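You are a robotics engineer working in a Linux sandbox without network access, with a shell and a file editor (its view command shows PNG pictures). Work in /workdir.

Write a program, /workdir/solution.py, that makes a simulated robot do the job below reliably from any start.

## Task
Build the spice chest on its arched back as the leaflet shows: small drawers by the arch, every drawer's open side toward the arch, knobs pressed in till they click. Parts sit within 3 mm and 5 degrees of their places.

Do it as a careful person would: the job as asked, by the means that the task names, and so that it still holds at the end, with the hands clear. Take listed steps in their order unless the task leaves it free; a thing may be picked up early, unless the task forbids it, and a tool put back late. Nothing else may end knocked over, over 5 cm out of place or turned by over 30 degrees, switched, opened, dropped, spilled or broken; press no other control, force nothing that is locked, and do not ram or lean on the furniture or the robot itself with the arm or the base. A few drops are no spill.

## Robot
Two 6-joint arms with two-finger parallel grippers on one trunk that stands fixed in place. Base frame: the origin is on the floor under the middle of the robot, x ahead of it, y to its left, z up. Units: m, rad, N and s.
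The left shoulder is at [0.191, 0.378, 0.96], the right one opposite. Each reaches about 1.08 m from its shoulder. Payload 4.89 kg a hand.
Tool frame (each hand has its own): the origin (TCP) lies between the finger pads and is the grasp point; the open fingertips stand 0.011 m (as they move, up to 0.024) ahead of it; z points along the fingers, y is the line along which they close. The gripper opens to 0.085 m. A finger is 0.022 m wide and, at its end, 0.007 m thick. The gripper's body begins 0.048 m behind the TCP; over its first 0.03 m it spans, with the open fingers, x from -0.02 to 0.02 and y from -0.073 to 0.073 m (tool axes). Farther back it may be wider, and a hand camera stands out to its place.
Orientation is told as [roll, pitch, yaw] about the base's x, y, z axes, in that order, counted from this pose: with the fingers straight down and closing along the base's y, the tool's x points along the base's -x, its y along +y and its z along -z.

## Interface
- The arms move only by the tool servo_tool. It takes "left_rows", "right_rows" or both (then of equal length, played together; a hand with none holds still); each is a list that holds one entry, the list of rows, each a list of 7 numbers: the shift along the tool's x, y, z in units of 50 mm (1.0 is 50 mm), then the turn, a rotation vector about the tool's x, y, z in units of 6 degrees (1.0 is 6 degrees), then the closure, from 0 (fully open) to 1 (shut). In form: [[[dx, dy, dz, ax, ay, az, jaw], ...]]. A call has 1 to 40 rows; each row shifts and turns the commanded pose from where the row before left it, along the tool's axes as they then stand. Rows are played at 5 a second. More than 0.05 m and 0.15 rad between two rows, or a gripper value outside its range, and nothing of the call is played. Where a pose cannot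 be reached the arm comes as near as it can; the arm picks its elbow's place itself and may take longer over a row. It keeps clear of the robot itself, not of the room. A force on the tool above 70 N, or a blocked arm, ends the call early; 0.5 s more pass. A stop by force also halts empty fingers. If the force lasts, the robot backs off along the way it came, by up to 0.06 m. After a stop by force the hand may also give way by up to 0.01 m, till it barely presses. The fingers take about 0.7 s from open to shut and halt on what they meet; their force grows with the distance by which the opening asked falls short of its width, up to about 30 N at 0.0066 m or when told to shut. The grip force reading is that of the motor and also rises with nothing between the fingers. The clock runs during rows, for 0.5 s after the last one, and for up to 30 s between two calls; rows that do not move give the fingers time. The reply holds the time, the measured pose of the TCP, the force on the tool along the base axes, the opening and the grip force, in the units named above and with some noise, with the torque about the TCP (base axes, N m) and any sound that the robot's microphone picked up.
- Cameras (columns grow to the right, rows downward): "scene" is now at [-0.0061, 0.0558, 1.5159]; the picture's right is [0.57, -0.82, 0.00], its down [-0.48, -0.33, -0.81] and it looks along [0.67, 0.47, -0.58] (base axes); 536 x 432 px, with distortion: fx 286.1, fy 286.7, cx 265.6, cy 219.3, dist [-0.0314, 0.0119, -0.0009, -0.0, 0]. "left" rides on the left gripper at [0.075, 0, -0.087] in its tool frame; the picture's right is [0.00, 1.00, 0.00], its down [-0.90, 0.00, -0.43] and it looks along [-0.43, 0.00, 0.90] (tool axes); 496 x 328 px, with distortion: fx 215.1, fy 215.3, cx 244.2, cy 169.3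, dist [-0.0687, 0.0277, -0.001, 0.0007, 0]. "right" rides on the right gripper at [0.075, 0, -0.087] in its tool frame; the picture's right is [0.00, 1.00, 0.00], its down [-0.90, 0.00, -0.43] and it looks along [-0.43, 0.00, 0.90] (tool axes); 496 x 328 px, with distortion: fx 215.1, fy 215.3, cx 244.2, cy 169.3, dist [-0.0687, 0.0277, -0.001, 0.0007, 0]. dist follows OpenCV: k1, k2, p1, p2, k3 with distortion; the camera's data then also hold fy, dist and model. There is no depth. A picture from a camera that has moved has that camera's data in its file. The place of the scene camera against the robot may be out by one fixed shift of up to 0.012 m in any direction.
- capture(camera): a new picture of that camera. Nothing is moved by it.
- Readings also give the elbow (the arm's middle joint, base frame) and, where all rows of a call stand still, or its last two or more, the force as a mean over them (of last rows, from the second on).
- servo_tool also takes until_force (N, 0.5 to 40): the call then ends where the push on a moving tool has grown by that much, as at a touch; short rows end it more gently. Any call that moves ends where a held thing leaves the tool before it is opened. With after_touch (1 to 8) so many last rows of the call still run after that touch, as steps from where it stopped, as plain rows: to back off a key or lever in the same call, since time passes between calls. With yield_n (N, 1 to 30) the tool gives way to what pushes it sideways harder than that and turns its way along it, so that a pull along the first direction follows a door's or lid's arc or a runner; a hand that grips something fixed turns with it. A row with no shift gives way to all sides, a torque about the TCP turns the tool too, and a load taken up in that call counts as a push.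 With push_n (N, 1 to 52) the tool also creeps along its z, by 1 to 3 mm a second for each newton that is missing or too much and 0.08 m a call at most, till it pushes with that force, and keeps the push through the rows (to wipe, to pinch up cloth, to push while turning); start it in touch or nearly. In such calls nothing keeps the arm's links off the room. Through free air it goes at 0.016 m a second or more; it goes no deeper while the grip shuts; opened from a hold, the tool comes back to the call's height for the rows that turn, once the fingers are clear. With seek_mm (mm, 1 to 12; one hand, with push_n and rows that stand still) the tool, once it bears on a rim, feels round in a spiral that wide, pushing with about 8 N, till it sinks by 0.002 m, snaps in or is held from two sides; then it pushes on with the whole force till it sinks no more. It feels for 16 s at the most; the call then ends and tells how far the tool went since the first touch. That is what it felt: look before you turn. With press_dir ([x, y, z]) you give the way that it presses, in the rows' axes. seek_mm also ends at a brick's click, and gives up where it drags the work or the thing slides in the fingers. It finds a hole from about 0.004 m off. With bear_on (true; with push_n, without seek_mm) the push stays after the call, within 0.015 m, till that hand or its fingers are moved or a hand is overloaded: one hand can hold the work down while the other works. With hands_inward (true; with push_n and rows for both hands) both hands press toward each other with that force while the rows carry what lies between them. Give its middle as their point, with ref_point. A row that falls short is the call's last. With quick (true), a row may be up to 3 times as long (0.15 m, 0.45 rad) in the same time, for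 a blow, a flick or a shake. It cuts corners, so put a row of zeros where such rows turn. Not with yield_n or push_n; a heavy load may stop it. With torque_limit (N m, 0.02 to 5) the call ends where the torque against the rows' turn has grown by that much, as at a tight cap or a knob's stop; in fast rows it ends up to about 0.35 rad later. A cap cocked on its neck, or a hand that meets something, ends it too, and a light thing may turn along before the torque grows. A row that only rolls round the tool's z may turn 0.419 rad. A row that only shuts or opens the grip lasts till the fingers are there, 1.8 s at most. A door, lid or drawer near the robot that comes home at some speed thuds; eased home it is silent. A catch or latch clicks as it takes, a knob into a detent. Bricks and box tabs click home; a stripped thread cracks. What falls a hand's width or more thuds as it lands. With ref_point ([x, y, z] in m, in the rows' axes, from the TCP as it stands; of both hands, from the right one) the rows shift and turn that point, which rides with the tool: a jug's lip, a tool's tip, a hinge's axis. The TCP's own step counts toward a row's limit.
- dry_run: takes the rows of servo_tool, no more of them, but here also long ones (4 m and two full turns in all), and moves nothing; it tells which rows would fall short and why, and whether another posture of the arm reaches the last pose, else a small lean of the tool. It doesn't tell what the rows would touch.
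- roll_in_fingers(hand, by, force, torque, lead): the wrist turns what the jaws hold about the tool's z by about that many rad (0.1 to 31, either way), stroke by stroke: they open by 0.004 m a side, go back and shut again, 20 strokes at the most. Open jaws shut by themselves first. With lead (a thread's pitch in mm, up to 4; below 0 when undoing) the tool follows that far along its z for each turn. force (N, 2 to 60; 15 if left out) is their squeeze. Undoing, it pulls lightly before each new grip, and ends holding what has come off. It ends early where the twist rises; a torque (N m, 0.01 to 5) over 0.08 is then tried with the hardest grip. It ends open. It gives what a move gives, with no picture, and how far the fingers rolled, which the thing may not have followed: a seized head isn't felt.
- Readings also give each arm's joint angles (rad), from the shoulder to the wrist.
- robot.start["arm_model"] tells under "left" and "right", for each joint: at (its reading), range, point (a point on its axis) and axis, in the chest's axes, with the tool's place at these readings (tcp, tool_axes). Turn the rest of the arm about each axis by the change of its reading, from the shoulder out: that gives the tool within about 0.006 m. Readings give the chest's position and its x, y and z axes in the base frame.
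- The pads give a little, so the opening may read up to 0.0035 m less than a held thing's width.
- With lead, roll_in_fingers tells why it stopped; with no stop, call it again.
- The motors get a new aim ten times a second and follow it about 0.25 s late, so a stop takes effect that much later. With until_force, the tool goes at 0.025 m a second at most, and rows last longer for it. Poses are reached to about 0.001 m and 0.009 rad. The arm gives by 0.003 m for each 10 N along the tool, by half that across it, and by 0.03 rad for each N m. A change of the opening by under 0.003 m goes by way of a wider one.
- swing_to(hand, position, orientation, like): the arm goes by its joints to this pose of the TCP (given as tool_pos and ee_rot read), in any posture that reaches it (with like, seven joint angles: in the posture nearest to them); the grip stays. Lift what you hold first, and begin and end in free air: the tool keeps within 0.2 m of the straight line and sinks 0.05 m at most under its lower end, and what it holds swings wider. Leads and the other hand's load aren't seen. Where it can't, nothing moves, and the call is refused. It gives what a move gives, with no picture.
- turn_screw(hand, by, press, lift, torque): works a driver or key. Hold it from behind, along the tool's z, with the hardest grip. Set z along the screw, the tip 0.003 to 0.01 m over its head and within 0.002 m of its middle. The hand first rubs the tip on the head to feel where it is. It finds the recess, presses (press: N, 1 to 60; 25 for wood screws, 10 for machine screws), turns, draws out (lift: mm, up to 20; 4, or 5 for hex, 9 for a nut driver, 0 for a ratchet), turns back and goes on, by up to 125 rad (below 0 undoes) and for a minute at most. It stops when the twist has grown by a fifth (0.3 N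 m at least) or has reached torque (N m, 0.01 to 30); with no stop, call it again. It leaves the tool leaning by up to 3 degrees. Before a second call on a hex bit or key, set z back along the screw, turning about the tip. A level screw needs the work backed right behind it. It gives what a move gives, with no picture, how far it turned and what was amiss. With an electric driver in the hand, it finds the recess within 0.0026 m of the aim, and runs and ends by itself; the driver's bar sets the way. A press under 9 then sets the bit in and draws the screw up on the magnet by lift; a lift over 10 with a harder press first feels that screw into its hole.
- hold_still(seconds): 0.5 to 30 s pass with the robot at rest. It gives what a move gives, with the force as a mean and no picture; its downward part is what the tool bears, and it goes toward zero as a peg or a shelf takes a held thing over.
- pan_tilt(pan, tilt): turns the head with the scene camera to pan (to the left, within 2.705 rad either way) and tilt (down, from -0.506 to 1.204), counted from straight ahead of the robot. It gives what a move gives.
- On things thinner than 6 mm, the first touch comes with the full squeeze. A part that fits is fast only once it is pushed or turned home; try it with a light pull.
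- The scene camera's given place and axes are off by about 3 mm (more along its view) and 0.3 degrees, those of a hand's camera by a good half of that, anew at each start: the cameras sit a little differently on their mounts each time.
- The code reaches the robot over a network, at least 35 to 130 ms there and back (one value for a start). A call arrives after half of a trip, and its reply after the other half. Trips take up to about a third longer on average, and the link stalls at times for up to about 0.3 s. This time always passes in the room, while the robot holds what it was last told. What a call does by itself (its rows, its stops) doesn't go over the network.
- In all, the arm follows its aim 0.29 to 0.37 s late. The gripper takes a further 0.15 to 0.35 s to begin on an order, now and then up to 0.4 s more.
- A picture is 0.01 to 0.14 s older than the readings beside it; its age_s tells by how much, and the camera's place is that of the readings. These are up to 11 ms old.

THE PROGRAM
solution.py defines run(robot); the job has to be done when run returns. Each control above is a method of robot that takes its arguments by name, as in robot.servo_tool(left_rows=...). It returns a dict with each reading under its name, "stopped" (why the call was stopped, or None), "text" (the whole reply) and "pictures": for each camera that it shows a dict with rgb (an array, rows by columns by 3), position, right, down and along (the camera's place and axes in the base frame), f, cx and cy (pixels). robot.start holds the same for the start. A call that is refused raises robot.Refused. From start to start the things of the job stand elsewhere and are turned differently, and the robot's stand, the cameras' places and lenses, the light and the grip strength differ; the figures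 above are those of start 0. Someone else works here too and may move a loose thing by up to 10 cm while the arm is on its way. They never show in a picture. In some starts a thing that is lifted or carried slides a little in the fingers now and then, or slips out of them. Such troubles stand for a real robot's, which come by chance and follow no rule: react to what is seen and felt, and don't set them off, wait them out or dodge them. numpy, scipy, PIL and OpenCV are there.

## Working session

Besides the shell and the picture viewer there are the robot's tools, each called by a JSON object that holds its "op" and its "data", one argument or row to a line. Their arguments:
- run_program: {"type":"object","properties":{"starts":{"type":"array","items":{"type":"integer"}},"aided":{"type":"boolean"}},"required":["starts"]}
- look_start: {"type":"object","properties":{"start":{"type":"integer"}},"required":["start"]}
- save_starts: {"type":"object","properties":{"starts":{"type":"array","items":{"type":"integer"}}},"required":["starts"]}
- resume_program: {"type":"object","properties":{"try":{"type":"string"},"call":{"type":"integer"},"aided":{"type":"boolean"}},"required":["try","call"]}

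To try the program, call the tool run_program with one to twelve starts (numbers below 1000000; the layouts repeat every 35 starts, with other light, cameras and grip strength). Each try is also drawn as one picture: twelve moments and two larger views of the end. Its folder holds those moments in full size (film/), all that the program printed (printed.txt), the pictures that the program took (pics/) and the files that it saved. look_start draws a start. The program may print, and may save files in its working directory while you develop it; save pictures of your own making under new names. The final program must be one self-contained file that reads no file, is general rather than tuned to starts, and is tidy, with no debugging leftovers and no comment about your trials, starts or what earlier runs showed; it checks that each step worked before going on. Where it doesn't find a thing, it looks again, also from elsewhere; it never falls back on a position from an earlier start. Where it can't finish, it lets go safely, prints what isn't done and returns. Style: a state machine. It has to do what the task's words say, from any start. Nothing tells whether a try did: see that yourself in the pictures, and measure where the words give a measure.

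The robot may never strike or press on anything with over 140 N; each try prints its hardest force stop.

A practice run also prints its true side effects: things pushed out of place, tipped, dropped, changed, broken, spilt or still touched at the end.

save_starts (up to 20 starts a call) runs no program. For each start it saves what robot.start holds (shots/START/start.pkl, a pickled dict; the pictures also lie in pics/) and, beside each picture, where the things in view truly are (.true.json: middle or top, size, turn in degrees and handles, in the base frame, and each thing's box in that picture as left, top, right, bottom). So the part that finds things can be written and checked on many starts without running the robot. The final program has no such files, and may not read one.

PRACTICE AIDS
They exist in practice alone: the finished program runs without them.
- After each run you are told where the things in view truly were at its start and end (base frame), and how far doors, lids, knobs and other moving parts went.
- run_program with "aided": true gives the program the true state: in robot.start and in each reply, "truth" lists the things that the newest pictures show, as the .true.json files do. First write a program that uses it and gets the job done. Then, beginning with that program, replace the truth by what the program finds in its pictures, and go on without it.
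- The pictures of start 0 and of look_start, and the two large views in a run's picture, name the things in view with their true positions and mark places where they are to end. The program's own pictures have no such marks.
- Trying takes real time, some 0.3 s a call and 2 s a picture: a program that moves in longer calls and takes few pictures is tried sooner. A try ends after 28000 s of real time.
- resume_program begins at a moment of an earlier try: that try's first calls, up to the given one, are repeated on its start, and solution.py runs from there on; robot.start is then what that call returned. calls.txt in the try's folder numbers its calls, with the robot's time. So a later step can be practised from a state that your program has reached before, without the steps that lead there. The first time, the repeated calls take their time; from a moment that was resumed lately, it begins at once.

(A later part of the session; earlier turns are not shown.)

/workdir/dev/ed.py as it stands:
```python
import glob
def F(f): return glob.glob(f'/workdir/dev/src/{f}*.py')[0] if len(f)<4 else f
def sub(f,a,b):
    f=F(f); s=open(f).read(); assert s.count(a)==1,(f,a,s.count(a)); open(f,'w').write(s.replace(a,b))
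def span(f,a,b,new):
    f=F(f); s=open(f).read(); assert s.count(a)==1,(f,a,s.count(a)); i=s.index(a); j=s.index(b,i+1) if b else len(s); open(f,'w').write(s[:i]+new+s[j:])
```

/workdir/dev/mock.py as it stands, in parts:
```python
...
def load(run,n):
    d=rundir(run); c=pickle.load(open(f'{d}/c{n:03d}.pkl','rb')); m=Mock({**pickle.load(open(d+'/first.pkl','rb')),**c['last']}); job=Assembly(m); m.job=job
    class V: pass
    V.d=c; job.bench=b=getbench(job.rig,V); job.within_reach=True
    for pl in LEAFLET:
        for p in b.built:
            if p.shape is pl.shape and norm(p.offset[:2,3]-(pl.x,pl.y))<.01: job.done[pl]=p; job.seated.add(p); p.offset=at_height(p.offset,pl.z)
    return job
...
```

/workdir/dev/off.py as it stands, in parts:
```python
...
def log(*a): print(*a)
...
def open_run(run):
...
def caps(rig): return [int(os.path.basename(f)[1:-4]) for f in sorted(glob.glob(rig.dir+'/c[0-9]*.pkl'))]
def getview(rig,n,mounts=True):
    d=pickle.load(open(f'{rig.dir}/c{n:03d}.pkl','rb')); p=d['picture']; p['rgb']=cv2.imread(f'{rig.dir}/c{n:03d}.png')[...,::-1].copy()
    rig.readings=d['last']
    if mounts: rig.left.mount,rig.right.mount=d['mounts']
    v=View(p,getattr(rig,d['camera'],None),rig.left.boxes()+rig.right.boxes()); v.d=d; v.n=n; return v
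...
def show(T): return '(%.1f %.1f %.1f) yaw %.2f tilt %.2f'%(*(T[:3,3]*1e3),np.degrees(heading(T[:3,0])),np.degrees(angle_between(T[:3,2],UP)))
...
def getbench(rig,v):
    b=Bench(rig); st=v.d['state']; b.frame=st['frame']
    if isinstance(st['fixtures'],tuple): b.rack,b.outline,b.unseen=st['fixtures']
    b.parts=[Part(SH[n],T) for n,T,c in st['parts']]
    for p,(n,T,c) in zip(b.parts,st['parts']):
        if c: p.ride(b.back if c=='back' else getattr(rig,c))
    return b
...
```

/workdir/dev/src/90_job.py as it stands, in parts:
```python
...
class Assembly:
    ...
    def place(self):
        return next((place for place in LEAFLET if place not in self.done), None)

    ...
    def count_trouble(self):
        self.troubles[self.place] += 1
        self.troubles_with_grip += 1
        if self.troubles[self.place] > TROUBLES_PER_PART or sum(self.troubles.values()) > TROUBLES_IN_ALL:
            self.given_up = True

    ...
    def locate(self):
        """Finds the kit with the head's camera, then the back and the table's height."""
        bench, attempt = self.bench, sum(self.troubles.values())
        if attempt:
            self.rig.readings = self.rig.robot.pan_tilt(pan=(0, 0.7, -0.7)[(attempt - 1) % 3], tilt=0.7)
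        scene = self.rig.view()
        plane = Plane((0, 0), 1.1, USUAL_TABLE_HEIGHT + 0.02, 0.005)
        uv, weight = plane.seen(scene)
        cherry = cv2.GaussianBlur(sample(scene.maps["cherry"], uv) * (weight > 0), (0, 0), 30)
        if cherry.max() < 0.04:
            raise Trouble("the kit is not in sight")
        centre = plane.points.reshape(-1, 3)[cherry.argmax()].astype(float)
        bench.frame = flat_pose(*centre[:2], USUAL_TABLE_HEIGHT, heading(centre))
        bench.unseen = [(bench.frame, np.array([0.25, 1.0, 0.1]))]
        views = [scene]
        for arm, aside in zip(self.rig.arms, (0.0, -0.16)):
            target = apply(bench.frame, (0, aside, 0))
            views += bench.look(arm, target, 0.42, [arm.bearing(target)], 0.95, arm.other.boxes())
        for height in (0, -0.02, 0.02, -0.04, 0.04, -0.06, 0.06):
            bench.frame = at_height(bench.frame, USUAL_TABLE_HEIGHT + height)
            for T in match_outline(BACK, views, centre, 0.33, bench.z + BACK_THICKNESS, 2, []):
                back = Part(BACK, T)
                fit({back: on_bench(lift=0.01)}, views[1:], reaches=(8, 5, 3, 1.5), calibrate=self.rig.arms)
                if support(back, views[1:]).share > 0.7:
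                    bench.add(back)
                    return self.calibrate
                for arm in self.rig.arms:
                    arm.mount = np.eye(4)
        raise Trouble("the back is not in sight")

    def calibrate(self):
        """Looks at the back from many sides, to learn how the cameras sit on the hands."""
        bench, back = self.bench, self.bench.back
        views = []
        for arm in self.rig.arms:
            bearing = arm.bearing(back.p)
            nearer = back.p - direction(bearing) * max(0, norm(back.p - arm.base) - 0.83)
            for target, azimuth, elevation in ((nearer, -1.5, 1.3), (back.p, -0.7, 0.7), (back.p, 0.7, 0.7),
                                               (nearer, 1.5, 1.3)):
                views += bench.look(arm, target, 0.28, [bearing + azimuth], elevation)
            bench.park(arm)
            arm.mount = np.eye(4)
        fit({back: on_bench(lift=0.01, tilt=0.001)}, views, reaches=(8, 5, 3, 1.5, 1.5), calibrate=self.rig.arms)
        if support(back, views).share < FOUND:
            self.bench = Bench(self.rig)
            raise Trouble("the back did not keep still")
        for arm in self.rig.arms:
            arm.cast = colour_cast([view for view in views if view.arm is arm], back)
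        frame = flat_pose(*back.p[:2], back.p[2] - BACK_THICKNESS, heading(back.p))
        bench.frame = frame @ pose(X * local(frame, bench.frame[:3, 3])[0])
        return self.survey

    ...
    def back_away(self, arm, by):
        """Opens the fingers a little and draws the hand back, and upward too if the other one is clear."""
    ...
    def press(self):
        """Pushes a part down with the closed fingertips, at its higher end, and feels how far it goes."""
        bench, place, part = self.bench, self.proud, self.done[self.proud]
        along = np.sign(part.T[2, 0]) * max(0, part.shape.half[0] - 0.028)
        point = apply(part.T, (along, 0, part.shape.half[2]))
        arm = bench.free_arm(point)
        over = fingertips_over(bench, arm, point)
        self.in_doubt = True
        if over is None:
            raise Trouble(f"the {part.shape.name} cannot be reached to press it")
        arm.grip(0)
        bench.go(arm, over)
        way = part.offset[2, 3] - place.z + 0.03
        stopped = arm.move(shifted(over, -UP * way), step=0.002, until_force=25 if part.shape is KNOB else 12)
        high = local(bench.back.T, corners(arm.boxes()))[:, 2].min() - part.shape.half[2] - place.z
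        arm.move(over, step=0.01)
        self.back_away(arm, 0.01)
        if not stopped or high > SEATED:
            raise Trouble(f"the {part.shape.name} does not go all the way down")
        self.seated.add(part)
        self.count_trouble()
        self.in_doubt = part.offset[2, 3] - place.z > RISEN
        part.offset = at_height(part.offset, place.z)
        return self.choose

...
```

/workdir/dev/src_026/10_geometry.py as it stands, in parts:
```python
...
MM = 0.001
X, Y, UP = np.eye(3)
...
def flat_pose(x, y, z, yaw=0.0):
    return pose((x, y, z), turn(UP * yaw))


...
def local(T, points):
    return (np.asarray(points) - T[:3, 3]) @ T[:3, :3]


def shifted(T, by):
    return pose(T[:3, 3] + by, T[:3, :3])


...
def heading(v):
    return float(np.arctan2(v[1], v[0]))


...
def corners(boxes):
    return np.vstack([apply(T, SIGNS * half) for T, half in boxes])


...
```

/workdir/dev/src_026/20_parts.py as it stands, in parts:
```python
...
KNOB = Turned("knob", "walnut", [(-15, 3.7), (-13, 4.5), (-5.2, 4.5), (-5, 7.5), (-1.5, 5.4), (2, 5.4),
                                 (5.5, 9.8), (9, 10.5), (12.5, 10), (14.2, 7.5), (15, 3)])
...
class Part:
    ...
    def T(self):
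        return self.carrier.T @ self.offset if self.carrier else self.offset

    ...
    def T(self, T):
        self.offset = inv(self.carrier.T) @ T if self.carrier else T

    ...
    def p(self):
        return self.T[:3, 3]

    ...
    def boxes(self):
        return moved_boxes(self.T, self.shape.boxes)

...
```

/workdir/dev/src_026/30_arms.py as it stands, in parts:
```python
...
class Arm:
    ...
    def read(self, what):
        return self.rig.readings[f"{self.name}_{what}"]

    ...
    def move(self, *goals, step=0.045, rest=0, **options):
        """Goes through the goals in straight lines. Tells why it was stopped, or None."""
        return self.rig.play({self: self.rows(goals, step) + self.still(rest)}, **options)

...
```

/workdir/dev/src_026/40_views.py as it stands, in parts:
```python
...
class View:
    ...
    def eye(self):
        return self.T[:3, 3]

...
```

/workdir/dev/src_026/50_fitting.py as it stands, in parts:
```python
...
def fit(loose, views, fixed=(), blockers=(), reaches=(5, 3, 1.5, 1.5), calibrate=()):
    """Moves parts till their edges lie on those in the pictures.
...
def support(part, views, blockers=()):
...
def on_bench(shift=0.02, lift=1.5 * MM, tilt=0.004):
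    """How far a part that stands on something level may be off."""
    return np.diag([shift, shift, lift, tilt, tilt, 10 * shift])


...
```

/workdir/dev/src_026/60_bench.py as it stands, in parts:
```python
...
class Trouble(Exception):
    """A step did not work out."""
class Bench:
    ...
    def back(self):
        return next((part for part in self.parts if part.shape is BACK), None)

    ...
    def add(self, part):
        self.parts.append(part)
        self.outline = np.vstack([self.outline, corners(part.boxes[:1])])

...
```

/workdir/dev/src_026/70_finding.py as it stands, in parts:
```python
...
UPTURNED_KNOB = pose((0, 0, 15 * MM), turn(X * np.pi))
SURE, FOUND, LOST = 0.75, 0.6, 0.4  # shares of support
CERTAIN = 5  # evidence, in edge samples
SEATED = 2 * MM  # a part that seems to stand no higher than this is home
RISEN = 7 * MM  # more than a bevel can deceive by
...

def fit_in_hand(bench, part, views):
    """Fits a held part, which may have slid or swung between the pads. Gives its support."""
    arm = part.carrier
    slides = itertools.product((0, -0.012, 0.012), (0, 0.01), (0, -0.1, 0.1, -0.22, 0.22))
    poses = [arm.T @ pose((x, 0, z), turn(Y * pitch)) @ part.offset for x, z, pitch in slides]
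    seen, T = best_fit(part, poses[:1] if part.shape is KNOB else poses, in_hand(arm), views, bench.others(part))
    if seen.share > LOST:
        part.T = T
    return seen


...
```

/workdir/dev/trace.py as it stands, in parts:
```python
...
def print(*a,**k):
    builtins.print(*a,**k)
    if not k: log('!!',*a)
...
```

{"op": "run_program", "data": {
  "starts": [62,61,67,70,66],
  "aided": true
}}

```text
start 62: the program ran to its end; ended at 825 s after 471 calls; force stops 0; side effects: none; picture: runs/027_start62/film.png
truly, at the start (base frame, m): arched chest back middle [0.833, 0.029, 0.75], turned -86.0 degrees; chest side middle [0.655, 0.262, 0.781], turned -180.0 degrees; chest side middle [0.7, 0.262, 0.781], turned -180.0 degrees; plain dovetailed board middle [0.745, 0.262, 0.781], turned -90.0 degrees; grooved dovetailed board middle [0.79, 0.262, 0.781], turned -90.0 degrees; chest shelf board middle [0.835, 0.262, 0.781], turned -90.0 degrees; chest divider middle [0.88, 0.307, 0.781], turned 0.0 degrees; chest divider middle [0.88, 0.217, 0.781], turned 0.0 degrees; wide spice drawer middle [0.644, -0.221, 0.775], turned -87.0 degrees; small spice drawer middle [0.73, -0.137, 0.775], turned 154.0 degrees; small spice drawer middle [0.776, -0.234, 0.775], turned 171.0 degrees; small spice drawer middle [0.68, -0.375, 0.775], turned 5.0 degrees; walnut drawer knob middle [0.883, -0.141, 0.755], turned -145.0 degrees; walnut drawer knob middle [0.942, -0.226, 0.755], turned -118.0 degrees; walnut drawer knob middle [0.913, -0.291, 0.755], turned 179.0 degrees; walnut drawer knob middle [0.839, -0.337, 0.755], turned 157.0 degrees
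truly, at the end (base frame, m): arched chest back middle [0.787, 0.015, 0.75], turned -86.0 degrees; chest side middle [0.777, -0.086, 0.784], turned 94.0 degrees; chest side middle [0.763, 0.114, 0.784], turned -86.0 degrees; plain dovetailed board middle [0.707, 0.009, 0.784], turned 94.0 degrees; grooved dovetailed board middle [0.832, 0.018, 0.784], turned -86.0 degrees; chest shelf board middle [0.769, 0.013, 0.784], turned -86.0 degrees; chest divider middle [0.797, 0.048, 0.784], turned 94.0 degrees; chest divider middle [0.803, -0.017, 0.784], turned 94.0 degrees; wide spice drawer middle [0.739, 0.011, 0.784], turned -86.0 degrees; small spice drawer middle [0.805, -0.049, 0.784], turned -86.0 degrees; small spice drawer middle [0.8, 0.017, 0.784], turned -86.0 degrees; small spice drawer middle [0.795, 0.081, 0.784], turned -85.0 degrees; walnut drawer knob middle [0.805, -0.049, 0.824], turned -140.0 degrees; walnut drawer knob middle [0.739, 0.011, 0.824], turned -114.0 degrees; walnut drawer knob middle [0.8, 0.017, 0.824], turned -176.0 degrees; walnut drawer knob middle [0.795, 0.081, 0.824], turned 161.0 degrees
The spice chest is built.

start 61: the program ran to its end; ended at 482 s after 294 calls; force stops 0; side effects: none; picture: runs/027_start61/film.png
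truly, at the start (base frame, m): arched chest back middle [0.776, 0.022, 0.75], turned 14.0 degrees; chest side middle [0.655, 0.262, 0.781], turned -180.0 degrees; chest side middle [0.7, 0.262, 0.781], turned -180.0 degrees; plain dovetailed board middle [0.745, 0.262, 0.781], turned -90.0 degrees; grooved dovetailed board middle [0.79, 0.262, 0.781], turned -90.0 degrees; chest shelf board middle [0.835, 0.262, 0.781], turned -90.0 degrees; chest divider middle [0.88, 0.307, 0.781], turned 0.0 degrees; chest divider middle [0.88, 0.217, 0.781], turned 0.0 degrees; wide spice drawer middle [0.664, -0.312, 0.775], turned -91.0 degrees; small spice drawer middle [0.77, -0.157, 0.775], turned -114.0 degrees; small spice drawer middle [0.744, -0.251, 0.775], turned 108.0 degrees; small spice drawer middle [0.762, -0.428, 0.775], turned 77.0 degrees; walnut drawer knob middle [0.908, -0.247, 0.755], turned 92.0 degrees; walnut drawer knob middle [0.962, -0.286, 0.755], turned -75.0 degrees; walnut drawer knob middle [0.958, -0.333, 0.755], turned -52.0 degrees; knob block middle [0.857, -0.262, 0.751], turned -90.0 degrees
truly, at the end (base frame, m): arched chest back middle [0.744, 0.007, 0.75], turned 13.0 degrees; chest side middle [0.845, 0.012, 0.784], turned -167.0 degrees; chest side middle [0.651, -0.032, 0.784], turned 13.0 degrees; plain dovetailed board middle [0.745, 0.262, 0.781], turned -90.0 degrees; grooved dovetailed board middle [0.79, 0.262, 0.781], turned -90.0 degrees; chest shelf board middle [0.835, 0.262, 0.781], turned -90.0 degrees; chest divider middle [0.88, 0.307, 0.781], turned 0.0 degrees; chest divider middle [0.88, 0.217, 0.781], turned 0.0 degrees; wide spice drawer middle [0.664, -0.312, 0.775], turned -91.0 degrees; small spice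 drawer middle [0.77, -0.157, 0.775], turned -114.0 degrees; small spice drawer middle [0.744, -0.251, 0.775], turned 108.0 degrees; small spice drawer middle [0.762, -0.428, 0.775], turned 77.0 degrees
press: the side does not go all the way down
press: the side does not go all the way down
press: the side does not go all the way down
press: the side does not go all the way down
press: the side does not go all the way down
press: the side does not go all the way down
press: the side does not go all the way down
press: the side does not go all the way down
press: the side does not go all the way down
press: the side does not go all the way down
press: the side does not go all the way down
press: the side does not go all the way down
press: the side does not go all the way down
press: the side does not go all the way down
press: the side does not go all the way down
Not done: 1 x side, 1 x plain dovetailed board, 1 x grooved dovetailed board, 1 x shelf, 2 x divider, 3 x small drawer, 1 x wide drawer, 4 x knob

start 67: the program ran to its end; ended at 921 s after 489 calls; force stops 0; side effects: none; picture: runs/027_start67/film.png
truly, at the start (base frame, m): arched chest back middle [0.803, -0.037, 0.75], turned -70.0 degrees; chest side middle [0.655, 0.212, 0.781], turned -180.0 degrees; chest side middle [0.7, 0.212, 0.781], turned -180.0 degrees; plain dovetailed board middle [0.745, 0.212, 0.781], turned -90.0 degrees; grooved dovetailed board middle [0.79, 0.212, 0.781], turned -90.0 degrees; chest shelf board middle [0.835, 0.212, 0.781], turned -90.0 degrees; chest divider middle [0.88, 0.257, 0.781], turned 0.0 degrees; chest divider middle [0.88, 0.167, 0.781], turned 0.0 degrees; wide spice drawer middle [0.678, -0.324, 0.775], turned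 -81.0 degrees; small spice drawer middle [0.784, -0.219, 0.775], turned -100.0 degrees; small spice drawer middle [0.775, -0.358, 0.775], turned 87.0 degrees; small spice drawer middle [0.81, -0.52, 0.775], turned -9.0 degrees; walnut drawer knob middle [0.934, -0.215, 0.755], turned 95.0 degrees; walnut drawer knob middle [0.859, -0.277, 0.767], turned -90.0 degrees; walnut drawer knob middle [0.817, -0.321, 0.748], turned 75.0 degrees; walnut drawer knob middle [0.916, -0.395, 0.755], turned 162.0 degrees
truly, at the end (base frame, m): arched chest back middle [0.727, -0.037, 0.75], turned -70.0 degrees; chest side middle [0.745, -0.137, 0.784], turned 110.0 degrees; chest side middle [0.676, 0.051, 0.784], turned -70.0 degrees; plain dovetailed board middle [0.652, -0.064, 0.784], turned 110.0 degrees; grooved dovetailed board middle [0.769, -0.021, 0.784], turned -70.0 degrees; chest shelf board middle [0.71, -0.043, 0.784], turned 110.0 degrees; chest divider middle [0.727, -0.002, 0.784], turned -70.0 degrees; chest divider middle [0.75, -0.063, 0.784], turned 110.0 degrees; wide spice drawer middle [0.682, -0.053, 0.784], turned -70.0 degrees; small spice drawer middle [0.761, -0.093, 0.784], turned -70.0 degrees; small spice drawer middle [0.717, 0.029, 0.784], turned -70.0 degrees; small spice drawer middle [0.739, -0.032, 0.784], turned -70.0 degrees; walnut drawer knob middle [0.739, -0.032, 0.824], turned 94.0 degrees; walnut drawer knob middle [0.717, 0.029, 0.824], turned -91.0 degrees; walnut drawer knob middle [0.682, -0.053, 0.824], turned -12.0 degrees; walnut drawer knob middle [0.761, -0.093, 0.824], turned 159.0 degrees
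carry: the left arm stopped in row 9 (left hand): the held thing left the tool; the commanded pose is now the measured one
The spice chest is built.

start 70: the program ran to its end; ended at 981 s after 537 calls; force stops 0; side effects: none; picture: runs/027_start70/film.png
truly, at the start (base frame, m): arched chest back middle [0.61, 0.476, 0.75], turned 50.0 degrees; chest side middle [0.349, 0.578, 0.781], turned -135.0 degrees; chest side middle [0.38, 0.61, 0.781], turned -135.0 degrees; plain dovetailed board middle [0.412, 0.641, 0.781], turned -45.0 degrees; grooved dovetailed board middle [0.444, 0.673, 0.781], turned -45.0 degrees; chest shelf board middle [0.476, 0.705, 0.781], turned -45.0 degrees; chest divider middle [0.476, 0.769, 0.781], turned 45.0 degrees; chest divider middle [0.54, 0.705, 0.781], turned 45.0 degrees; wide spice drawer middle [0.771, 0.153, 0.775], turned 116.0 degrees; small spice drawer middle [0.682, 0.311, 0.775], turned 74.0 degrees; small spice drawer middle [0.786, 0.293, 0.775], turned 126.0 degrees; small spice drawer middle [0.938, 0.171, 0.775], turned -26.0 degrees; walnut drawer knob middle [0.863, 0.466, 0.755], turned -72.0 degrees; walnut drawer knob middle [0.835, 0.317, 0.748], turned -45.0 degrees; walnut drawer knob middle [0.979, 0.262, 0.755], turned -82.0 degrees
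truly, at the end (base frame, m): arched chest back middle [0.611, 0.474, 0.75], turned 50.0 degrees; chest side middle [0.56, 0.387, 0.784], turned 50.0 degrees; chest side middle [0.689, 0.54, 0.784], turned -130.0 degrees; plain dovetailed board middle [0.672, 0.424, 0.784], turned 50.0 degrees; grooved dovetailed board middle [0.577, 0.503, 0.784], turned 50.0 degrees; chest shelf board middle [0.625, 0.463, 0.784], turned 50.0 degrees; chest divider middle [0.58, 0.459, 0.784], turned -130.0 degrees; chest divider middle [0.623, 0.508, 0.784], turned -130.0 degrees; wide spice drawer middle [0.648, 0.444, 0.784], turned 50.0 degrees; small spice drawer middle [0.559, 0.434, 0.784], turned 50.0 degrees; small spice drawer middle [0.644, 0.532, 0.784], turned 50.0 degrees; small spice drawer middle [0.602, 0.484, 0.784], turned 50.0 degrees; walnut drawer knob middle [0.648, 0.444, 0.824], turned -25.0 degrees; walnut drawer knob middle [0.644, 0.532, 0.824], turned -96.0 degrees; walnut drawer knob middle [0.602, 0.484, 0.824], turned 57.0 degrees; walnut drawer knob middle [0.559, 0.434, 0.824], turned -96.0 degrees
hand_over: the right arm stopped in row 13 (right hand): the held thing left the tool; the commanded pose is now the measured one
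pick: the knob is no longer where it was
The spice chest is built.

start 66: the program ran to its end; ended at 813 s after 438 calls; force stops 0; side effects: none; picture: runs/027_start66/film.png
truly, at the start (base frame, m): arched chest back middle [0.823, 0.121, 0.75], turned -85.0 degrees; chest side middle [0.655, 0.362, 0.781], turned -180.0 degrees; chest side middle [0.7, 0.362, 0.781], turned -180.0 degrees; plain dovetailed board middle [0.745, 0.362, 0.781], turned -90.0 degrees; grooved dovetailed board middle [0.79, 0.362, 0.781], turned -90.0 degrees; chest shelf board middle [0.835, 0.362, 0.781], turned -90.0 degrees; chest divider middle [0.88, 0.407, 0.781], turned 0.0 degrees; chest divider middle [0.88, 0.317, 0.781], turned 0.0 degrees; wide spice drawer middle [0.644, -0.162, 0.775], turned -86.0 degrees; small spice drawer middle [0.736, -0.068, 0.775], turned 27.0 degrees; small spice drawer middle [0.752, -0.185, 0.775], turned 116.0 degrees; small spice drawer middle [0.733, -0.329, 0.775], turned 102.0 degrees; walnut drawer knob middle [0.962, -0.114, 0.755], turned 135.0 degrees; walnut drawer knob middle [0.911, -0.154, 0.755], turned -134.0 degrees; walnut drawer knob middle [0.819, -0.201, 0.755], turned 70.0 degrees; walnut drawer knob middle [0.936, -0.276, 0.755], turned 15.0 degrees
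truly, at the end (base frame, m): arched chest back middle [0.703, 0.106, 0.75], turned -84.0 degrees; chest side middle [0.696, 0.004, 0.784], turned 96.0 degrees; chest side middle [0.676, 0.204, 0.784], turned -84.0 degrees; plain dovetailed board middle [0.624, 0.098, 0.784], turned 96.0 degrees; grooved dovetailed board middle [0.748, 0.11, 0.784], turned -84.0 degrees; chest shelf board middle [0.686, 0.104, 0.784], turned -84.0 degrees; chest divider middle [0.713, 0.14, 0.784], turned -84.0 degrees; chest divider middle [0.719, 0.074, 0.784], turned 96.0 degrees; wide spice drawer middle [0.656, 0.101, 0.784], turned -84.0 degrees; small spice drawer middle [0.724, 0.042, 0.784], turned -84.0 degrees; small spice drawer middle [0.717, 0.108, 0.784], turned -84.0 degrees; small spice drawer middle [0.711, 0.173, 0.784], turned -84.0 degrees; walnut drawer knob middle [0.656, 0.101, 0.824], turned 118.0 degrees; walnut drawer knob middle [0.724, 0.042, 0.824], turned -128.0 degrees; walnut drawer knob middle [0.711, 0.173, 0.824], turned 75.0 degrees; walnut drawer knob middle [0.717, 0.108, 0.824], turned 20.0 degrees
The spice chest is built.
```

```bash
cd /workdir && grep -v '^  #' runs/027_start61/log.txt | cut -c1-170 | sed -n '1,8p;25,100p'
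```

```text
>> locate side cpu1
   found arched back (776.3 7.3 749.0) yaw 13.84 tilt 0.13
>> calibrate side cpu1
>> survey side cpu2
   found grooved dovetailed board (790.7 261.7 777.5) yaw 89.95 tilt 0.06
   orient flip False [  0.   -66.23   0.47 -66.54] (790.7 261.7 777.5) yaw 89.95 tilt 0.06
   found side (701.4 261.7 777.7) yaw 90.02 tilt 0.05
   orient flip False [   0.   -123.59  -15.16 -108.36] (701.4 261.7 777.7) yaw 90.02 tilt 0.05
   found small drawer (761.5 -427.8 771.4) yaw 77.09 tilt 0.04
   orient flip False [   0.    -91.52 -125.47   -8.43] (761.5 -427.8 771.4) yaw 77.09 tilt 0.04
>> choose side cpu16
>> make_room side cpu16
>> draw_near side cpu16
   grasped arched back left cost 0.00 (781.1 7.0 745.4) yaw 14.21 tilt 0.09 w 0.0676 [1.4 -0.1 -0.1]mm [1 0 0]mrad sup 0.93 146
>> choose side cpu16
>> make_room side cpu16
>> choose side cpu17
>> select side cpu17
>> pick side cpu17
   grasped side left cost 0.00 (655.3 261.3 777.8) yaw 90.11 tilt 0.52 w 0.0121 [-0.9 0.9 -0.0]mm [-0 -0 -1]mrad sup 0.90 127
>> dispatch side cpu17
>> carry side cpu17
>> align side cpu17
   at [4.8 -1.9 27.3]mm [-4 -8 16]mrad slid [2.2 -0.6 1.0]mm [-2 2 -2]mrad chest (748.9 -9.0 745.9) yaw 13.21 t sup 0.82 402 0.75 505
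   orient flip False [   0.   -181.12  -25.89 -155.08] (847.0 19.0 808.3) yaw 104.11 tilt 0.47
>> enter side cpu17
   h [-0.9 1.0 3.5]mm [1 6 -2]mrad 
   at [-1.3 0.9 4.3]mm [-5 5 8]mrad slid [1.9 -1.2 1.7]mm [-8 1 1]mrad chest (749.1 -8.0 745.8) yaw 12.79 t sup 0.91 249 0.76 207
>> slide_home side cpu17
   h [-1.3 0.9 0.8]mm [-6 1 9]mrad 
   h [-1.4 0.5 0.8]mm [-7 3 7]mrad *
>> check side cpu18
   sits side 1.2 [0.5 -0.4 1.2]mm [-8 -0 2]mrad sup 0.94 425 chest 0.75
>> choose side cpu18
>> select side cpu18
>> pick side cpu18
   grasped side left cost 0.00 (699.7 260.4 777.5) yaw 90.22 tilt 0.12 w 0.012 [-1.3 1.0 -0.2]mm [-0 -1 2]mrad sup 0.93 125
>> dispatch side cpu18
>> carry side cpu18
>> align side cpu18
   at [1.3 0.6 27.5]mm [8 0 -3]mrad slid [0.7 -0.0 0.1]mm [5 -2 -3]mrad chest (747.7 -8.9 745.9) yaw 13.01 t sup 0.76 289 0.82 705
   orient flip False [   0.   -175.16  -18.21 -156.41] (651.2 -32.5 808.5) yaw -77.15 tilt 0.40
>> enter side cpu19
   h [2.0 0.4 11.8]mm [1 3 -3]mrad *
   at [2.2 0.0 16.5]mm [14 3 -6]mrad slid [1.2 0.5 0.2]mm [20 -2 -3]mrad chest (747.4 -8.6 745.8) yaw 13.16 t sup 0.68 181 0.63 288
   h [0.3 1.1 4.7]mm [2 -2 1]mrad 
   at [1.3 1.2 4.0]mm [14 14 4]mrad slid [1.7 0.7 -0.5]mm [32 14 -2]mrad chest (747.3 -8.1 745.8) yaw 13.11 t sup 0.63 236 0.53 237
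>> slide_home side cpu19
   h [1.4 1.1 -0.9]mm [16 14 3]mrad 
   h [1.5 1.1 -0.9]mm [16 14 3]mrad *
>> check plain dovetailed board cpu19
   sits side 3.1 [-0.1 0.0 2.2]mm [21 -12 1]mrad sup 0.75 329 chest 0.72
>> choose plain dovetailed board cpu19
>> inspect plain dovetailed board cpu19
   sits side 0.2 [-0.1 0.3 0.2]mm [1 0 0]mrad sup 0.97 915 chest 0.89
   sits side 0.2 [-0.4 -0.5 0.1]mm [3 1 3]mrad sup 0.82 520 chest 0.89
>> choose plain dovetailed board cpu20
>> press plain dovetailed board cpu20
!! press: the side does not go all the way down
>> recover plain dovetailed board cpu21
>> choose plain dovetailed board cpu21
>> inspect plain dovetailed board cpu21
   sits side -0.2 [-0.1 -0.2 -0.2]mm [0 -0 2]mrad sup 0.97 1026 chest 0.93
   sits side -0.1 [-0.3 -0.1 -0.1]mm [1 -1 5]mrad sup 0.91 678 chest 0.93
>> choose plain dovetailed board cpu22
>> press plain dovetailed board cpu22
!! press: the side does not go all the way down
>> recover plain dovetailed board cpu22
>> choose plain dovetailed board cpu22
>> inspect plain dovetailed board cpu22
   sits side 0.1 [-0.1 -0.2 0.0]mm [1 -1 1]mrad sup 0.97 889 chest 0.92
   sits side 0.0 [-0.3 -0.0 -0.0]mm [-1 -1 3]mrad sup 0.86 404 chest 0.92
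>> choose plain dovetailed board cpu23
>> press plain dovetailed board cpu23
!! press: the side does not go all the way down
>> recover plain dovetailed board cpu23
>> choose plain dovetailed board cpu23
>> inspect plain dovetailed board cpu23
   sits side -0.0 [0.0 -0.1 -0.0]mm [0 -0 1]mrad sup 0.94 914 chest 0.87
   sits side 2.8 [-5.2 -0.1 2.5]mm [-1 -4 4]mrad sup 0.77 547 chest 0.87
>> choose plain dovetailed board cpu23
>> press plain dovetailed board cpu24
!! press: the side does not go all the way down
>> recover plain dovetailed board cpu24
```

```bash
cd /workdir && cat > dev/ev_calib.py <<'EOF'
exec(open('/workdir/dev/off.py').read())
import re
def calib_views(run):
    rig=open_run(run[5:]); L=open(rig.dir+'/log.txt').read()
    m=re.search(r'>> calibrate.*?>> (survey|recover|locate)',L,re.S); ns=[int(n) for n in re.findall(r'#(\d+) capture',m.group(0))]
    vs=[getview(rig,n,False) for n in ns]; return rig,vs,getbench(rig,vs[0])
if __name__=='__main__':
  for run in sys.argv[1:]:
    rig,vs,b=calib_views(run); back=b.back
    tr=[[t for t in v.d['truth'] or [] if 'back' in t['name']] for v in vs]; tr=[t[0] for t in tr if t]
    key=[k for k in tr[0] if k in('middle','pos','position','centre')][0] if tr else None
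    fit({back:on_bench(lift=.01,tilt=.001)},vs,reaches=(8,5,3,1.5,1.5),calibrate=rig.arms)
    print(run[5:],'z %.1f'%(back.p[2]*1e3),' '.join('%.2f'%support(back,[v]).share for v in vs),'all %.2f'%support(back,vs).share,'moved',np.ptp([t[key] for t in tr],axis=0)*1e3 if tr else '',[(a.mount[:3,3]*1e3).round(1) for a in rig.arms])
EOF
python3 dev/ev_calib.py runs/027* runs/025* runs/024*
```

```text
027_start61 z 745.6 0.84 0.71 0.68 0.95 0.82 0.95 0.99 0.76 all 0.84 moved [0. 0. 0.] [array([3.7, 2.1, 0.4]), array([ 0.5, -2.6,  1.4])]
027_start62 z 748.5 0.98 0.90 0.98 0.98 0.96 0.98 0.98 0.97 all 0.98 moved [0. 0. 0.] [array([1.2, 0. , 1.9]), array([-0.5,  0.3,  0.2])]
027_start66 z 748.7 0.98 0.99 0.98 0.97 0.96 0.98 0.99 0.95 all 0.99 moved [0. 0. 0.] [array([1.1, 0.7, 0.1]), array([-0.2,  0.7, -1.1])]
027_start67 z 748.7 0.97 0.99 0.98 0.98 0.98 0.99 0.99 0.98 all 0.99 moved [0. 0. 0.] [array([ 0.3,  0.5, -2.8]), array([1.2, 0.5, 1.9])]
027_start70 z 748.6 0.96 0.96 0.99 0.97 0.99 0.99 0.99 0.99 all 0.99 moved [0. 0. 0.] [array([ 0.2,  0.5, -1.1]), array([ 0.6, -0.8, -0.8])]
025_start35 z 748.9 0.97 0.97 0.99 0.97 0.91 0.98 0.99 0.98 all 0.98 moved [0. 0. 0.] [array([-0.6,  1.4, -2.8]), array([-0.3,  1.1, -0.8])]
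025_start41 z 749.1 0.96 0.97 0.82 0.96 0.97 0.96 0.97 0.97 all 0.95 moved [0. 0. 0.] [array([-0. , -0. , -2.8]), array([ 0.2, -1. , -0.9])]
025_start43 z 748.4 0.98 0.98 0.93 0.98 0.97 0.90 0.98 0.98 all 0.97 moved [0. 0. 0.] [array([ 1.3, -0.2, -2.9]), array([-1.1, -0.5, -2.3])]
025_start44 z 748.7 0.99 0.98 0.97 0.96 0.99 0.96 0.99 0.98 all 0.99 moved [0. 0. 0.] [array([ 0.3,  0.8, -2.4]), array([-1.1,  0.8, -0.5])]
025_start46 z 748.8 0.97 0.99 0.99 0.98 0.98 0.99 0.99 0.99 all 0.99 moved [0. 0. 0.] [array([ 0.4,  0.9, -1.6]), array([ 1.4, -1.1, -0.6])]
025_start49 z 748.5 0.98 0.73 0.93 0.97 0.98 0.96 0.96 0.98 all 0.94 moved [0. 0. 0.] [array([-0.5, -0.4, -5. ]), array([ 1.6,  0.4, -1.6])]
025_start51 z 748.4 0.97 0.99 0.98 0.98 0.98 0.98 0.82 0.99 all 0.97 moved [0. 0. 0.] [array([ 1.9,  0.1, -1.9]), array([ 0.5,  1.3, -2.7])]
025_start53 z 748.8 0.98 0.96 0.98 0.97 0.97 0.99 0.81 0.96 all 0.96 moved [0. 0. 0.] [array([1. , 0.9, 1.6]), array([0.7, 0.5, 0.4])]
025_start56 z 748.8 0.98 0.98 0.98 0.96 0.98 0.99 0.97 0.98 all 0.99 moved [0. 0. 0.] [array([0.6, 0. , 1.5]), array([-1.5,  0.3, -1.1])]
025_start57 z 748.8 0.99 0.97 0.98 0.97 0.97 0.96 0.99 0.98 all 0.99 moved [0. 0. 0.] [array([ 0.4, -0.1, -0.5]), array([-0.4,  1.6, -2.2])]
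025_start58 z 748.6 0.98 0.98 0.97 0.98 0.96 0.98 0.98 0.97 all 0.98 moved [0. 0. 0.] [array([ 0.3,  1.5, -3.6]), array([ 1.8, -1.3, -2.7])]
025_start59 z 748.6 0.99 0.95 0.82 0.97 0.97 0.89 0.99 0.97 all 0.95 moved [0. 0. 0.] [array([-0.4, -0.1, -2.1]), array([ 0.9, -1.3,  0.9])]
024_start32 z 748.6 0.98 0.99 0.99 0.98 0.98 0.99 0.97 0.98 all 0.99 moved [0. 0. 0.] [array([ 2.2, -1.4, -1.8]), array([ 1.2,  0.2, -3.8])]
024_start36 z 748.4 0.97 0.96 0.96 0.96 0.96 0.98 0.81 0.98 all 0.96 moved [0. 0. 0.] [array([-1.1,  1. ,  0.4]), array([-1.5,  0.9, -1. ])]
024_start37 z 748.7 0.98 0.98 0.99 0.97 0.95 0.99 0.99 0.98 all 0.99 moved [0. 0. 0.] [array([ 1.2,  0.6, -2.4]), array([ 0.2, -0.7,  1.5])]
024_start38 z 748.8 0.97 0.98 0.96 0.98 0.96 0.98 0.97 0.92 all 0.98 moved [0. 0. 0.] [array([ 2.1,  2.1, -2.5]), array([-0.4, -0.6, -0.4])]
024_start39 z 748.4 0.97 0.99 0.98 0.98 0.97 0.97 0.99 0.93 all 0.98 moved [0. 0. 0.] [array([-0.2, -0.8,  0. ]), array([ 1.1, -0.8, -2.6])]
024_start40 z 748.9 0.99 0.99 0.98 0.96 0.97 0.98 0.99 0.98 all 0.99 moved [0. 0. 0.] [array([-2.1, -1.2, -0.9]), array([-0.1, -0.7, -2.6])]
024_start48 z 748.4 0.99 0.94 0.98 0.98 0.96 0.97 0.98 0.98 all 0.98 moved [0. 0. 0.] [array([-0. , -0.4, -2.8]), array([ 0.8,  0.6, -3.9])]
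024_start50 z 748.9 0.96 0.99 0.98 0.96 0.96 0.98 0.99 0.98 all 0.99 moved [0. 0. 0.] [array([-0.2, -0.5, -2.9]), array([0.1, 0.3, 0.3])]
024_start52 z 748.6 0.98 0.95 0.99 0.98 0.97 0.98 0.99 0.95 all 0.98 moved [0. 0. 0.] [array([-0.5, -1.3,  0.5]), array([0.8, 0.2, 4.2])]
024_start54 z 748.5 0.97 0.95 0.97 0.99 0.97 0.99 0.98 0.95 all 0.98 moved [0. 0. 0.] [array([-0.2,  0.1,  0.7]), array([2.2, 1.2, 0.1])]
024_start60 z 748.7 0.96 0.97 0.99 0.97 0.98 0.99 0.98 0.96 all 0.99 moved [0. 0. 0.] [array([-0.5, -0.7, -3.4]), array([ 0.8, -1.3,  2.3])]
024_start64 z 748.7 0.89 0.98 0.87 0.98 0.97 0.95 0.97 0.98 all 0.96 moved [0. 0. 0.] [array([ 0.1,  1. , -1.3]), array([-0.7,  1.5,  0.5])]
```

```bash
cd /workdir && cat > /tmp/q.py <<'EOF'
__name__='x'
exec(open('/workdir/dev/ev_calib.py').read())
rig=open_run('027_start61'); last=None
for n in caps(rig)[:30]:
    d=pickle.load(open(f'{rig.dir}/c{n:03d}.pkl','rb')); t=[t for t in d['truth'] or [] if 'back' in t['name']]
    s=t and {k:v for k,v in t[0].items() if k in('middle','turn','yaw')}
    if s and s!=last: print(n,s); last=s
for run in ['027_start61','025_start49','025_start41','024_start64','025_start59']:
    rig,vs,b=calib_views('runs/'+run); back=b.back; T0=back.T; print(run,show(T0))
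    for sched in ((8,5,3,1.5,1.5),(5,3,1.5,1.5),(3,3,1.5,1.5),(8,5,3,3,3,2,1.5,1.5),(8,5,3,1.5,1.5,5,3,1.5,1.5),(12,8,5,3,1.5,1.5)):
        o=[]
        for dz in (0,.003,-.003):
            back.T=shifted(T0,UP*dz); rig.left.mount=rig.right.mount=np.eye(4)
            fit({back:on_bench(lift=.01,tilt=.001)},vs,reaches=sched,calibrate=rig.arms)
            o.append('%.1f %.1f %.2f'%(back.p[0]*1e3,back.p[2]*1e3,support(back,vs).share))
        print('  ',sched,o)
EOF
python3 /tmp/q.py
```

```text
1 {'yaw': 14.0}
52 {'yaw': 13.0}
027_start61 (776.3 7.3 749.0) yaw 13.84 tilt 0.13
   (8, 5, 3, 1.5, 1.5) ['780.0 745.6 0.84', '779.4 748.5 0.86', '780.0 745.6 0.84']
   (5, 3, 1.5, 1.5) ['780.0 745.7 0.84', '779.4 748.5 0.87', '780.0 745.6 0.84']
   (3, 3, 1.5, 1.5) ['779.9 745.9 0.83', '779.4 748.4 0.86', '779.9 745.2 0.81']
   (8, 5, 3, 3, 3, 2, 1.5, 1.5) ['780.0 745.8 0.85', '779.6 749.0 0.89', '780.0 745.7 0.85']
   (8, 5, 3, 1.5, 1.5, 5, 3, 1.5, 1.5) ['780.0 745.7 0.85', '779.7 749.6 0.95', '780.0 746.0 0.85']
   (12, 8, 5, 3, 1.5, 1.5) ['779.6 749.0 0.90', '779.6 749.1 0.90', '780.0 745.6 0.84']
025_start49 (788.7 64.4 746.0) yaw 178.48 tilt 0.04
   (8, 5, 3, 1.5, 1.5) ['787.9 748.5 0.94', '787.9 748.5 0.94', '787.9 748.5 0.94']
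   (5, 3, 1.5, 1.5) ['787.9 748.5 0.94', '787.9 748.5 0.94', '788.0 745.7 0.83']
   (3, 3, 1.5, 1.5) ['787.9 748.5 0.94', '787.9 748.5 0.94', '788.0 745.4 0.83']
   (8, 5, 3, 3, 3, 2, 1.5, 1.5) ['787.9 748.5 0.94', '787.9 748.5 0.94', '787.9 748.5 0.94']
   (8, 5, 3, 1.5, 1.5, 5, 3, 1.5, 1.5) ['787.9 748.5 0.94', '787.9 748.5 0.94', '787.9 748.5 0.94']
   (12, 8, 5, 3, 1.5, 1.5) ['787.9 748.5 0.94', '787.9 748.5 0.94', '787.9 748.5 0.94']
025_start41 (737.1 -37.6 747.2) yaw -102.96 tilt 0.05
   (8, 5, 3, 1.5, 1.5) ['735.0 749.1 0.95', '735.0 749.1 0.95', '735.0 749.1 0.95']
   (5, 3, 1.5, 1.5) ['735.0 749.1 0.95', '735.0 749.1 0.95', '735.0 749.1 0.95']
   (3, 3, 1.5, 1.5) ['735.0 749.1 0.95', '735.0 749.1 0.95', '734.9 747.4 0.88']
   (8, 5, 3, 3, 3, 2, 1.5, 1.5) ['735.0 749.1 0.95', '735.0 749.1 0.95', '735.0 749.1 0.95']
   (8, 5, 3, 1.5, 1.5, 5, 3, 1.5, 1.5) ['735.0 749.1 0.95', '735.0 749.1 0.95', '735.0 749.1 0.95']
   (12, 8, 5, 3, 1.5, 1.5) ['735.0 749.1 0.95', '735.0 749.1 0.95', '735.0 749.1 0.95']
024_start64 (802.8 -18.1 747.5) yaw -87.82 tilt 0.04
   (8, 5, 3, 1.5, 1.5) ['804.0 748.7 0.96', '804.0 748.7 0.96', '804.0 748.7 0.96']
   (5, 3, 1.5, 1.5) ['804.0 748.7 0.96', '804.0 748.7 0.96', '804.0 748.7 0.96']
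   (3, 3, 1.5, 1.5) ['804.0 748.7 0.96', '804.0 748.7 0.96', '804.0 748.7 0.96']
   (8, 5, 3, 3, 3, 2, 1.5, 1.5) ['804.0 748.7 0.96', '804.0 748.7 0.96', '804.0 748.7 0.96']
   (8, 5, 3, 1.5, 1.5, 5, 3, 1.5, 1.5) ['804.0 748.7 0.96', '804.0 748.7 0.96', '804.0 748.7 0.96']
   (12, 8, 5, 3, 1.5, 1.5) ['804.0 748.7 0.96', '804.0 748.7 0.96', '804.0 748.7 0.96']
025_start59 (778.1 -29.5 748.0) yaw -99.46 tilt 0.07
   (8, 5, 3, 1.5, 1.5) ['776.7 748.6 0.95', '776.7 748.7 0.95', '776.7 748.6 0.95']
   (5, 3, 1.5, 1.5) ['776.7 748.7 0.95', '776.7 748.7 0.95', '776.7 748.6 0.95']
   (3, 3, 1.5, 1.5) ['776.7 748.7 0.95', '776.7 748.7 0.95', '776.7 748.6 0.95']
   (8, 5, 3, 3, 3, 2, 1.5, 1.5) ['776.7 748.7 0.95', '776.7 748.7 0.95', '776.7 748.6 0.95']
   (8, 5, 3, 1.5, 1.5, 5, 3, 1.5, 1.5) ['776.7 748.6 0.95', '776.7 748.7 0.95', '776.7 748.6 0.95']
   (12, 8, 5, 3, 1.5, 1.5) ['776.7 748.7 0.95', '776.7 748.7 0.95', '776.7 748.6 0.95']
```

```bash
cd /workdir && cat > /tmp/e.py <<'EOF'
exec(open('dev/ed.py').read())
sub('70','''def fit_in_hand(''','''def fit_cameras(rig, back, views):
    """Fits the back and the hand cameras' places together, from several heights. Gives the best support."""
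    rated = []
    for lift in (0, 3, -3, 6, -6, 0):
        back.T = flat_pose(*back.p + UP * lift * MM, heading(back.T[:3, 0]))
        rig.left.mount = rig.right.mount = np.eye(4)
        fit({back: on_bench(lift=0.01, tilt=0.001)}, views, reaches=(8, 5, 3, 1.5, 5, 3, 1.5, 1.5), calibrate=rig.arms)
        rated.append((support(back, views), back.T, rig.left.mount, rig.right.mount))
        seen, back.T, rig.left.mount, rig.right.mount = max(rated, key=lambda entry: entry[0].share)
    return seen


def fit_in_hand(''')
sub('90','''            arm.mount = np.eye(4)
        fit({back: on_bench(lift=0.01, tilt=0.001)}, views, reaches=(8, 5, 3, 1.5, 1.5), calibrate=self.rig.arms)
        if support(back, views).share < FOUND:
''','''        if fit_cameras(self.rig, back, views).share < (FOUND if self.troubles else CLEAN):
''')
sub('90','the back did not keep still','the views of the back do not agree')
sub('70','SURE, FOUND, LOST = 0.75, 0.6, 0.4','CLEAN, SURE, FOUND, LOST = 0.9, 0.75, 0.6, 0.4')
span('90','        way = part.offset[2, 3] - place.z + 0.03','        part.offset = at_height','''        seen = part.offset[2, 3] - place.z
        stopped = arm.move(shifted(over, -UP * (seen + 0.03)), step=0.002, until_force=25 if part.shape is KNOB else 12)
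        felt = local(bench.back.T, corners(arm.boxes()))[:, 2].min() - part.shape.half[2] - place.z
        arm.move(over, step=0.01)
        self.back_away(arm, 0.01)
        if not stopped or felt > (SEATED if seen > SEATED else 2 * SEATED):
            raise Trouble(f"the {part.shape.name} does not go all the way down")
        self.seated.add(part)
        self.count_trouble()
        self.in_doubt = seen > RISEN
''')
EOF
python3 /tmp/e.py; cat > /tmp/q.py <<'EOF'
__name__='x'
exec(open('/workdir/dev/ev_calib.py').read())
rng=np.random.default_rng(0)
for run in sys.argv[1:]:
    rig,vs,b=calib_views(run); back=b.back; T0=back.T; o=[]; t0=time.time()
    for k in range(5):
        back.T=shifted(T0,rng.normal(size=3)*.003*(k>0)); s=fit_cameras(rig,back,vs)
        o.append('%.1f %.2f'%(back.p[2]*1e3,s.share))
    print(run[5:],o,'%.1f'%((time.time()-t0)/5))
EOF
python3 /tmp/q.py runs/027* runs/025* > /tmp/a & python3 /tmp/q.py runs/024* runs/023* > /tmp/b; wait; cat /tmp/a /tmp/b | tr -d "',"
```

```text
027_start61 [748.8 0.99 748.8 0.99 748.8 0.99 748.8 0.99 748.8 0.99] 0.9
027_start62 [748.4 0.98 748.4 0.98 748.4 0.98 748.5 0.98 748.5 0.98] 0.9
027_start66 [748.7 0.99 748.7 0.99 748.7 0.99 748.7 0.99 748.7 0.99] 1.0
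027_start67 [748.8 0.99 748.8 0.99 748.8 0.99 748.8 0.99 748.8 0.99] 1.0
027_start70 [748.6 0.99 748.6 0.99 748.6 0.99 748.6 0.99 748.6 0.99] 0.9
025_start35 [748.9 0.98 748.9 0.98 748.9 0.98 748.9 0.98 748.9 0.98] 1.0
025_start41 [749.0 0.95 749.1 0.95 749.0 0.95 749.1 0.95 749.1 0.95] 1.0
025_start43 [748.5 0.97 748.4 0.97 748.4 0.97 748.5 0.97 748.5 0.97] 1.0
025_start44 [748.7 0.99 748.7 0.99 748.7 0.99 748.7 0.99 748.7 0.99] 0.9
025_start46 [748.8 0.99 748.8 0.99 748.8 0.99 748.8 0.99 748.8 0.99] 1.0
025_start49 [748.5 0.94 748.5 0.94 748.5 0.94 748.5 0.94 748.5 0.94] 1.0
025_start51 [748.4 0.97 748.4 0.97 748.7 0.97 748.6 0.97 748.4 0.97] 1.0
025_start53 [748.8 0.96 748.8 0.96 748.8 0.96 748.8 0.96 748.8 0.96] 0.9
025_start56 [748.8 0.99 748.8 0.99 748.8 0.99 748.8 0.99 748.8 0.99] 0.9
025_start57 [748.6 0.99 748.7 0.99 748.7 0.99 748.7 0.99 748.6 0.99] 0.9
025_start58 [748.6 0.99 748.6 0.99 748.6 0.99 748.6 0.99 748.6 0.99] 1.0
025_start59 [748.7 0.95 748.7 0.95 748.7 0.95 748.6 0.95 748.7 0.95] 1.0
024_start32 [748.6 0.99 748.6 0.99 748.6 0.99 748.6 0.99 748.6 0.99] 0.9
024_start36 [748.5 0.96 748.5 0.96 748.4 0.96 748.5 0.96 748.5 0.96] 0.9
024_start37 [748.7 0.99 748.7 0.99 748.7 0.99 748.7 0.99 748.7 0.99] 0.9
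024_start38 [748.8 0.98 748.8 0.98 748.8 0.98 748.8 0.98 748.8 0.98] 0.9
024_start39 [748.4 0.98 748.4 0.98 748.4 0.98 748.4 0.98 748.4 0.98] 0.9
024_start40 [748.9 0.99 748.9 0.99 748.9 0.99 748.9 0.99 748.9 0.99] 1.0
024_start48 [748.4 0.98 748.4 0.98 748.4 0.98 748.4 0.98 748.4 0.98] 0.9
024_start50 [749.0 0.99 749.0 0.99 749.0 0.99 749.0 0.99 749.0 0.99] 1.0
024_start52 [748.6 0.99 748.6 0.99 748.6 0.98 748.6 0.98 748.6 0.99] 0.9
024_start54 [748.5 0.98 748.5 0.98 748.5 0.98 748.5 0.98 748.5 0.98] 0.9
024_start60 [748.7 0.99 748.7 0.99 748.7 0.99 748.7 0.99 748.7 0.99] 0.9
024_start64 [748.7 0.96 748.7 0.96 748.7 0.96 748.7 0.96 748.7 0.96] 0.9
023_start27 [748.4 0.98 748.4 0.98 748.4 0.98 748.4 0.98 748.4 0.98] 0.9
023_start28 [748.9 0.94 748.9 0.94 748.9 0.94 748.9 0.94 748.9 0.94] 1.0
023_start30 [748.6 0.99 748.6 0.99 748.6 0.98 748.6 0.99 748.6 0.98] 1.0
023_start31 [748.8 0.99 748.8 0.99 748.8 0.99 748.8 0.99 748.8 0.99] 0.9
023_start32 [749.2 0.99 749.2 0.99 749.2 0.99 749.2 0.99 749.2 0.99] 1.0
023_start33 [748.9 0.99 748.9 0.99 748.9 0.99 748.9 0.99 748.9 0.99] 0.9
023_start34 [749.0 0.99 749.0 0.99 749.0 0.99 749.0 0.99 749.0 0.99] 1.1
023_start38 [748.2 0.97 748.2 0.97 748.2 0.97 748.2 0.97 748.2 0.97] 1.0
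023_start42 [748.5 0.98 748.5 0.98 748.5 0.98 748.5 0.98 748.5 0.98] 1.0
023_start45 [748.9 0.99 748.8 0.99 748.8 0.99 748.8 0.99 748.8 0.99] 1.0
023_start47 [748.7 0.96 748.7 0.96 748.7 0.96 748.7 0.96 748.7 0.96] 1.0
023_start55 [748.7 0.98 748.7 0.98 748.7 0.98 748.7 0.98 748.7 0.98] 0.9
```

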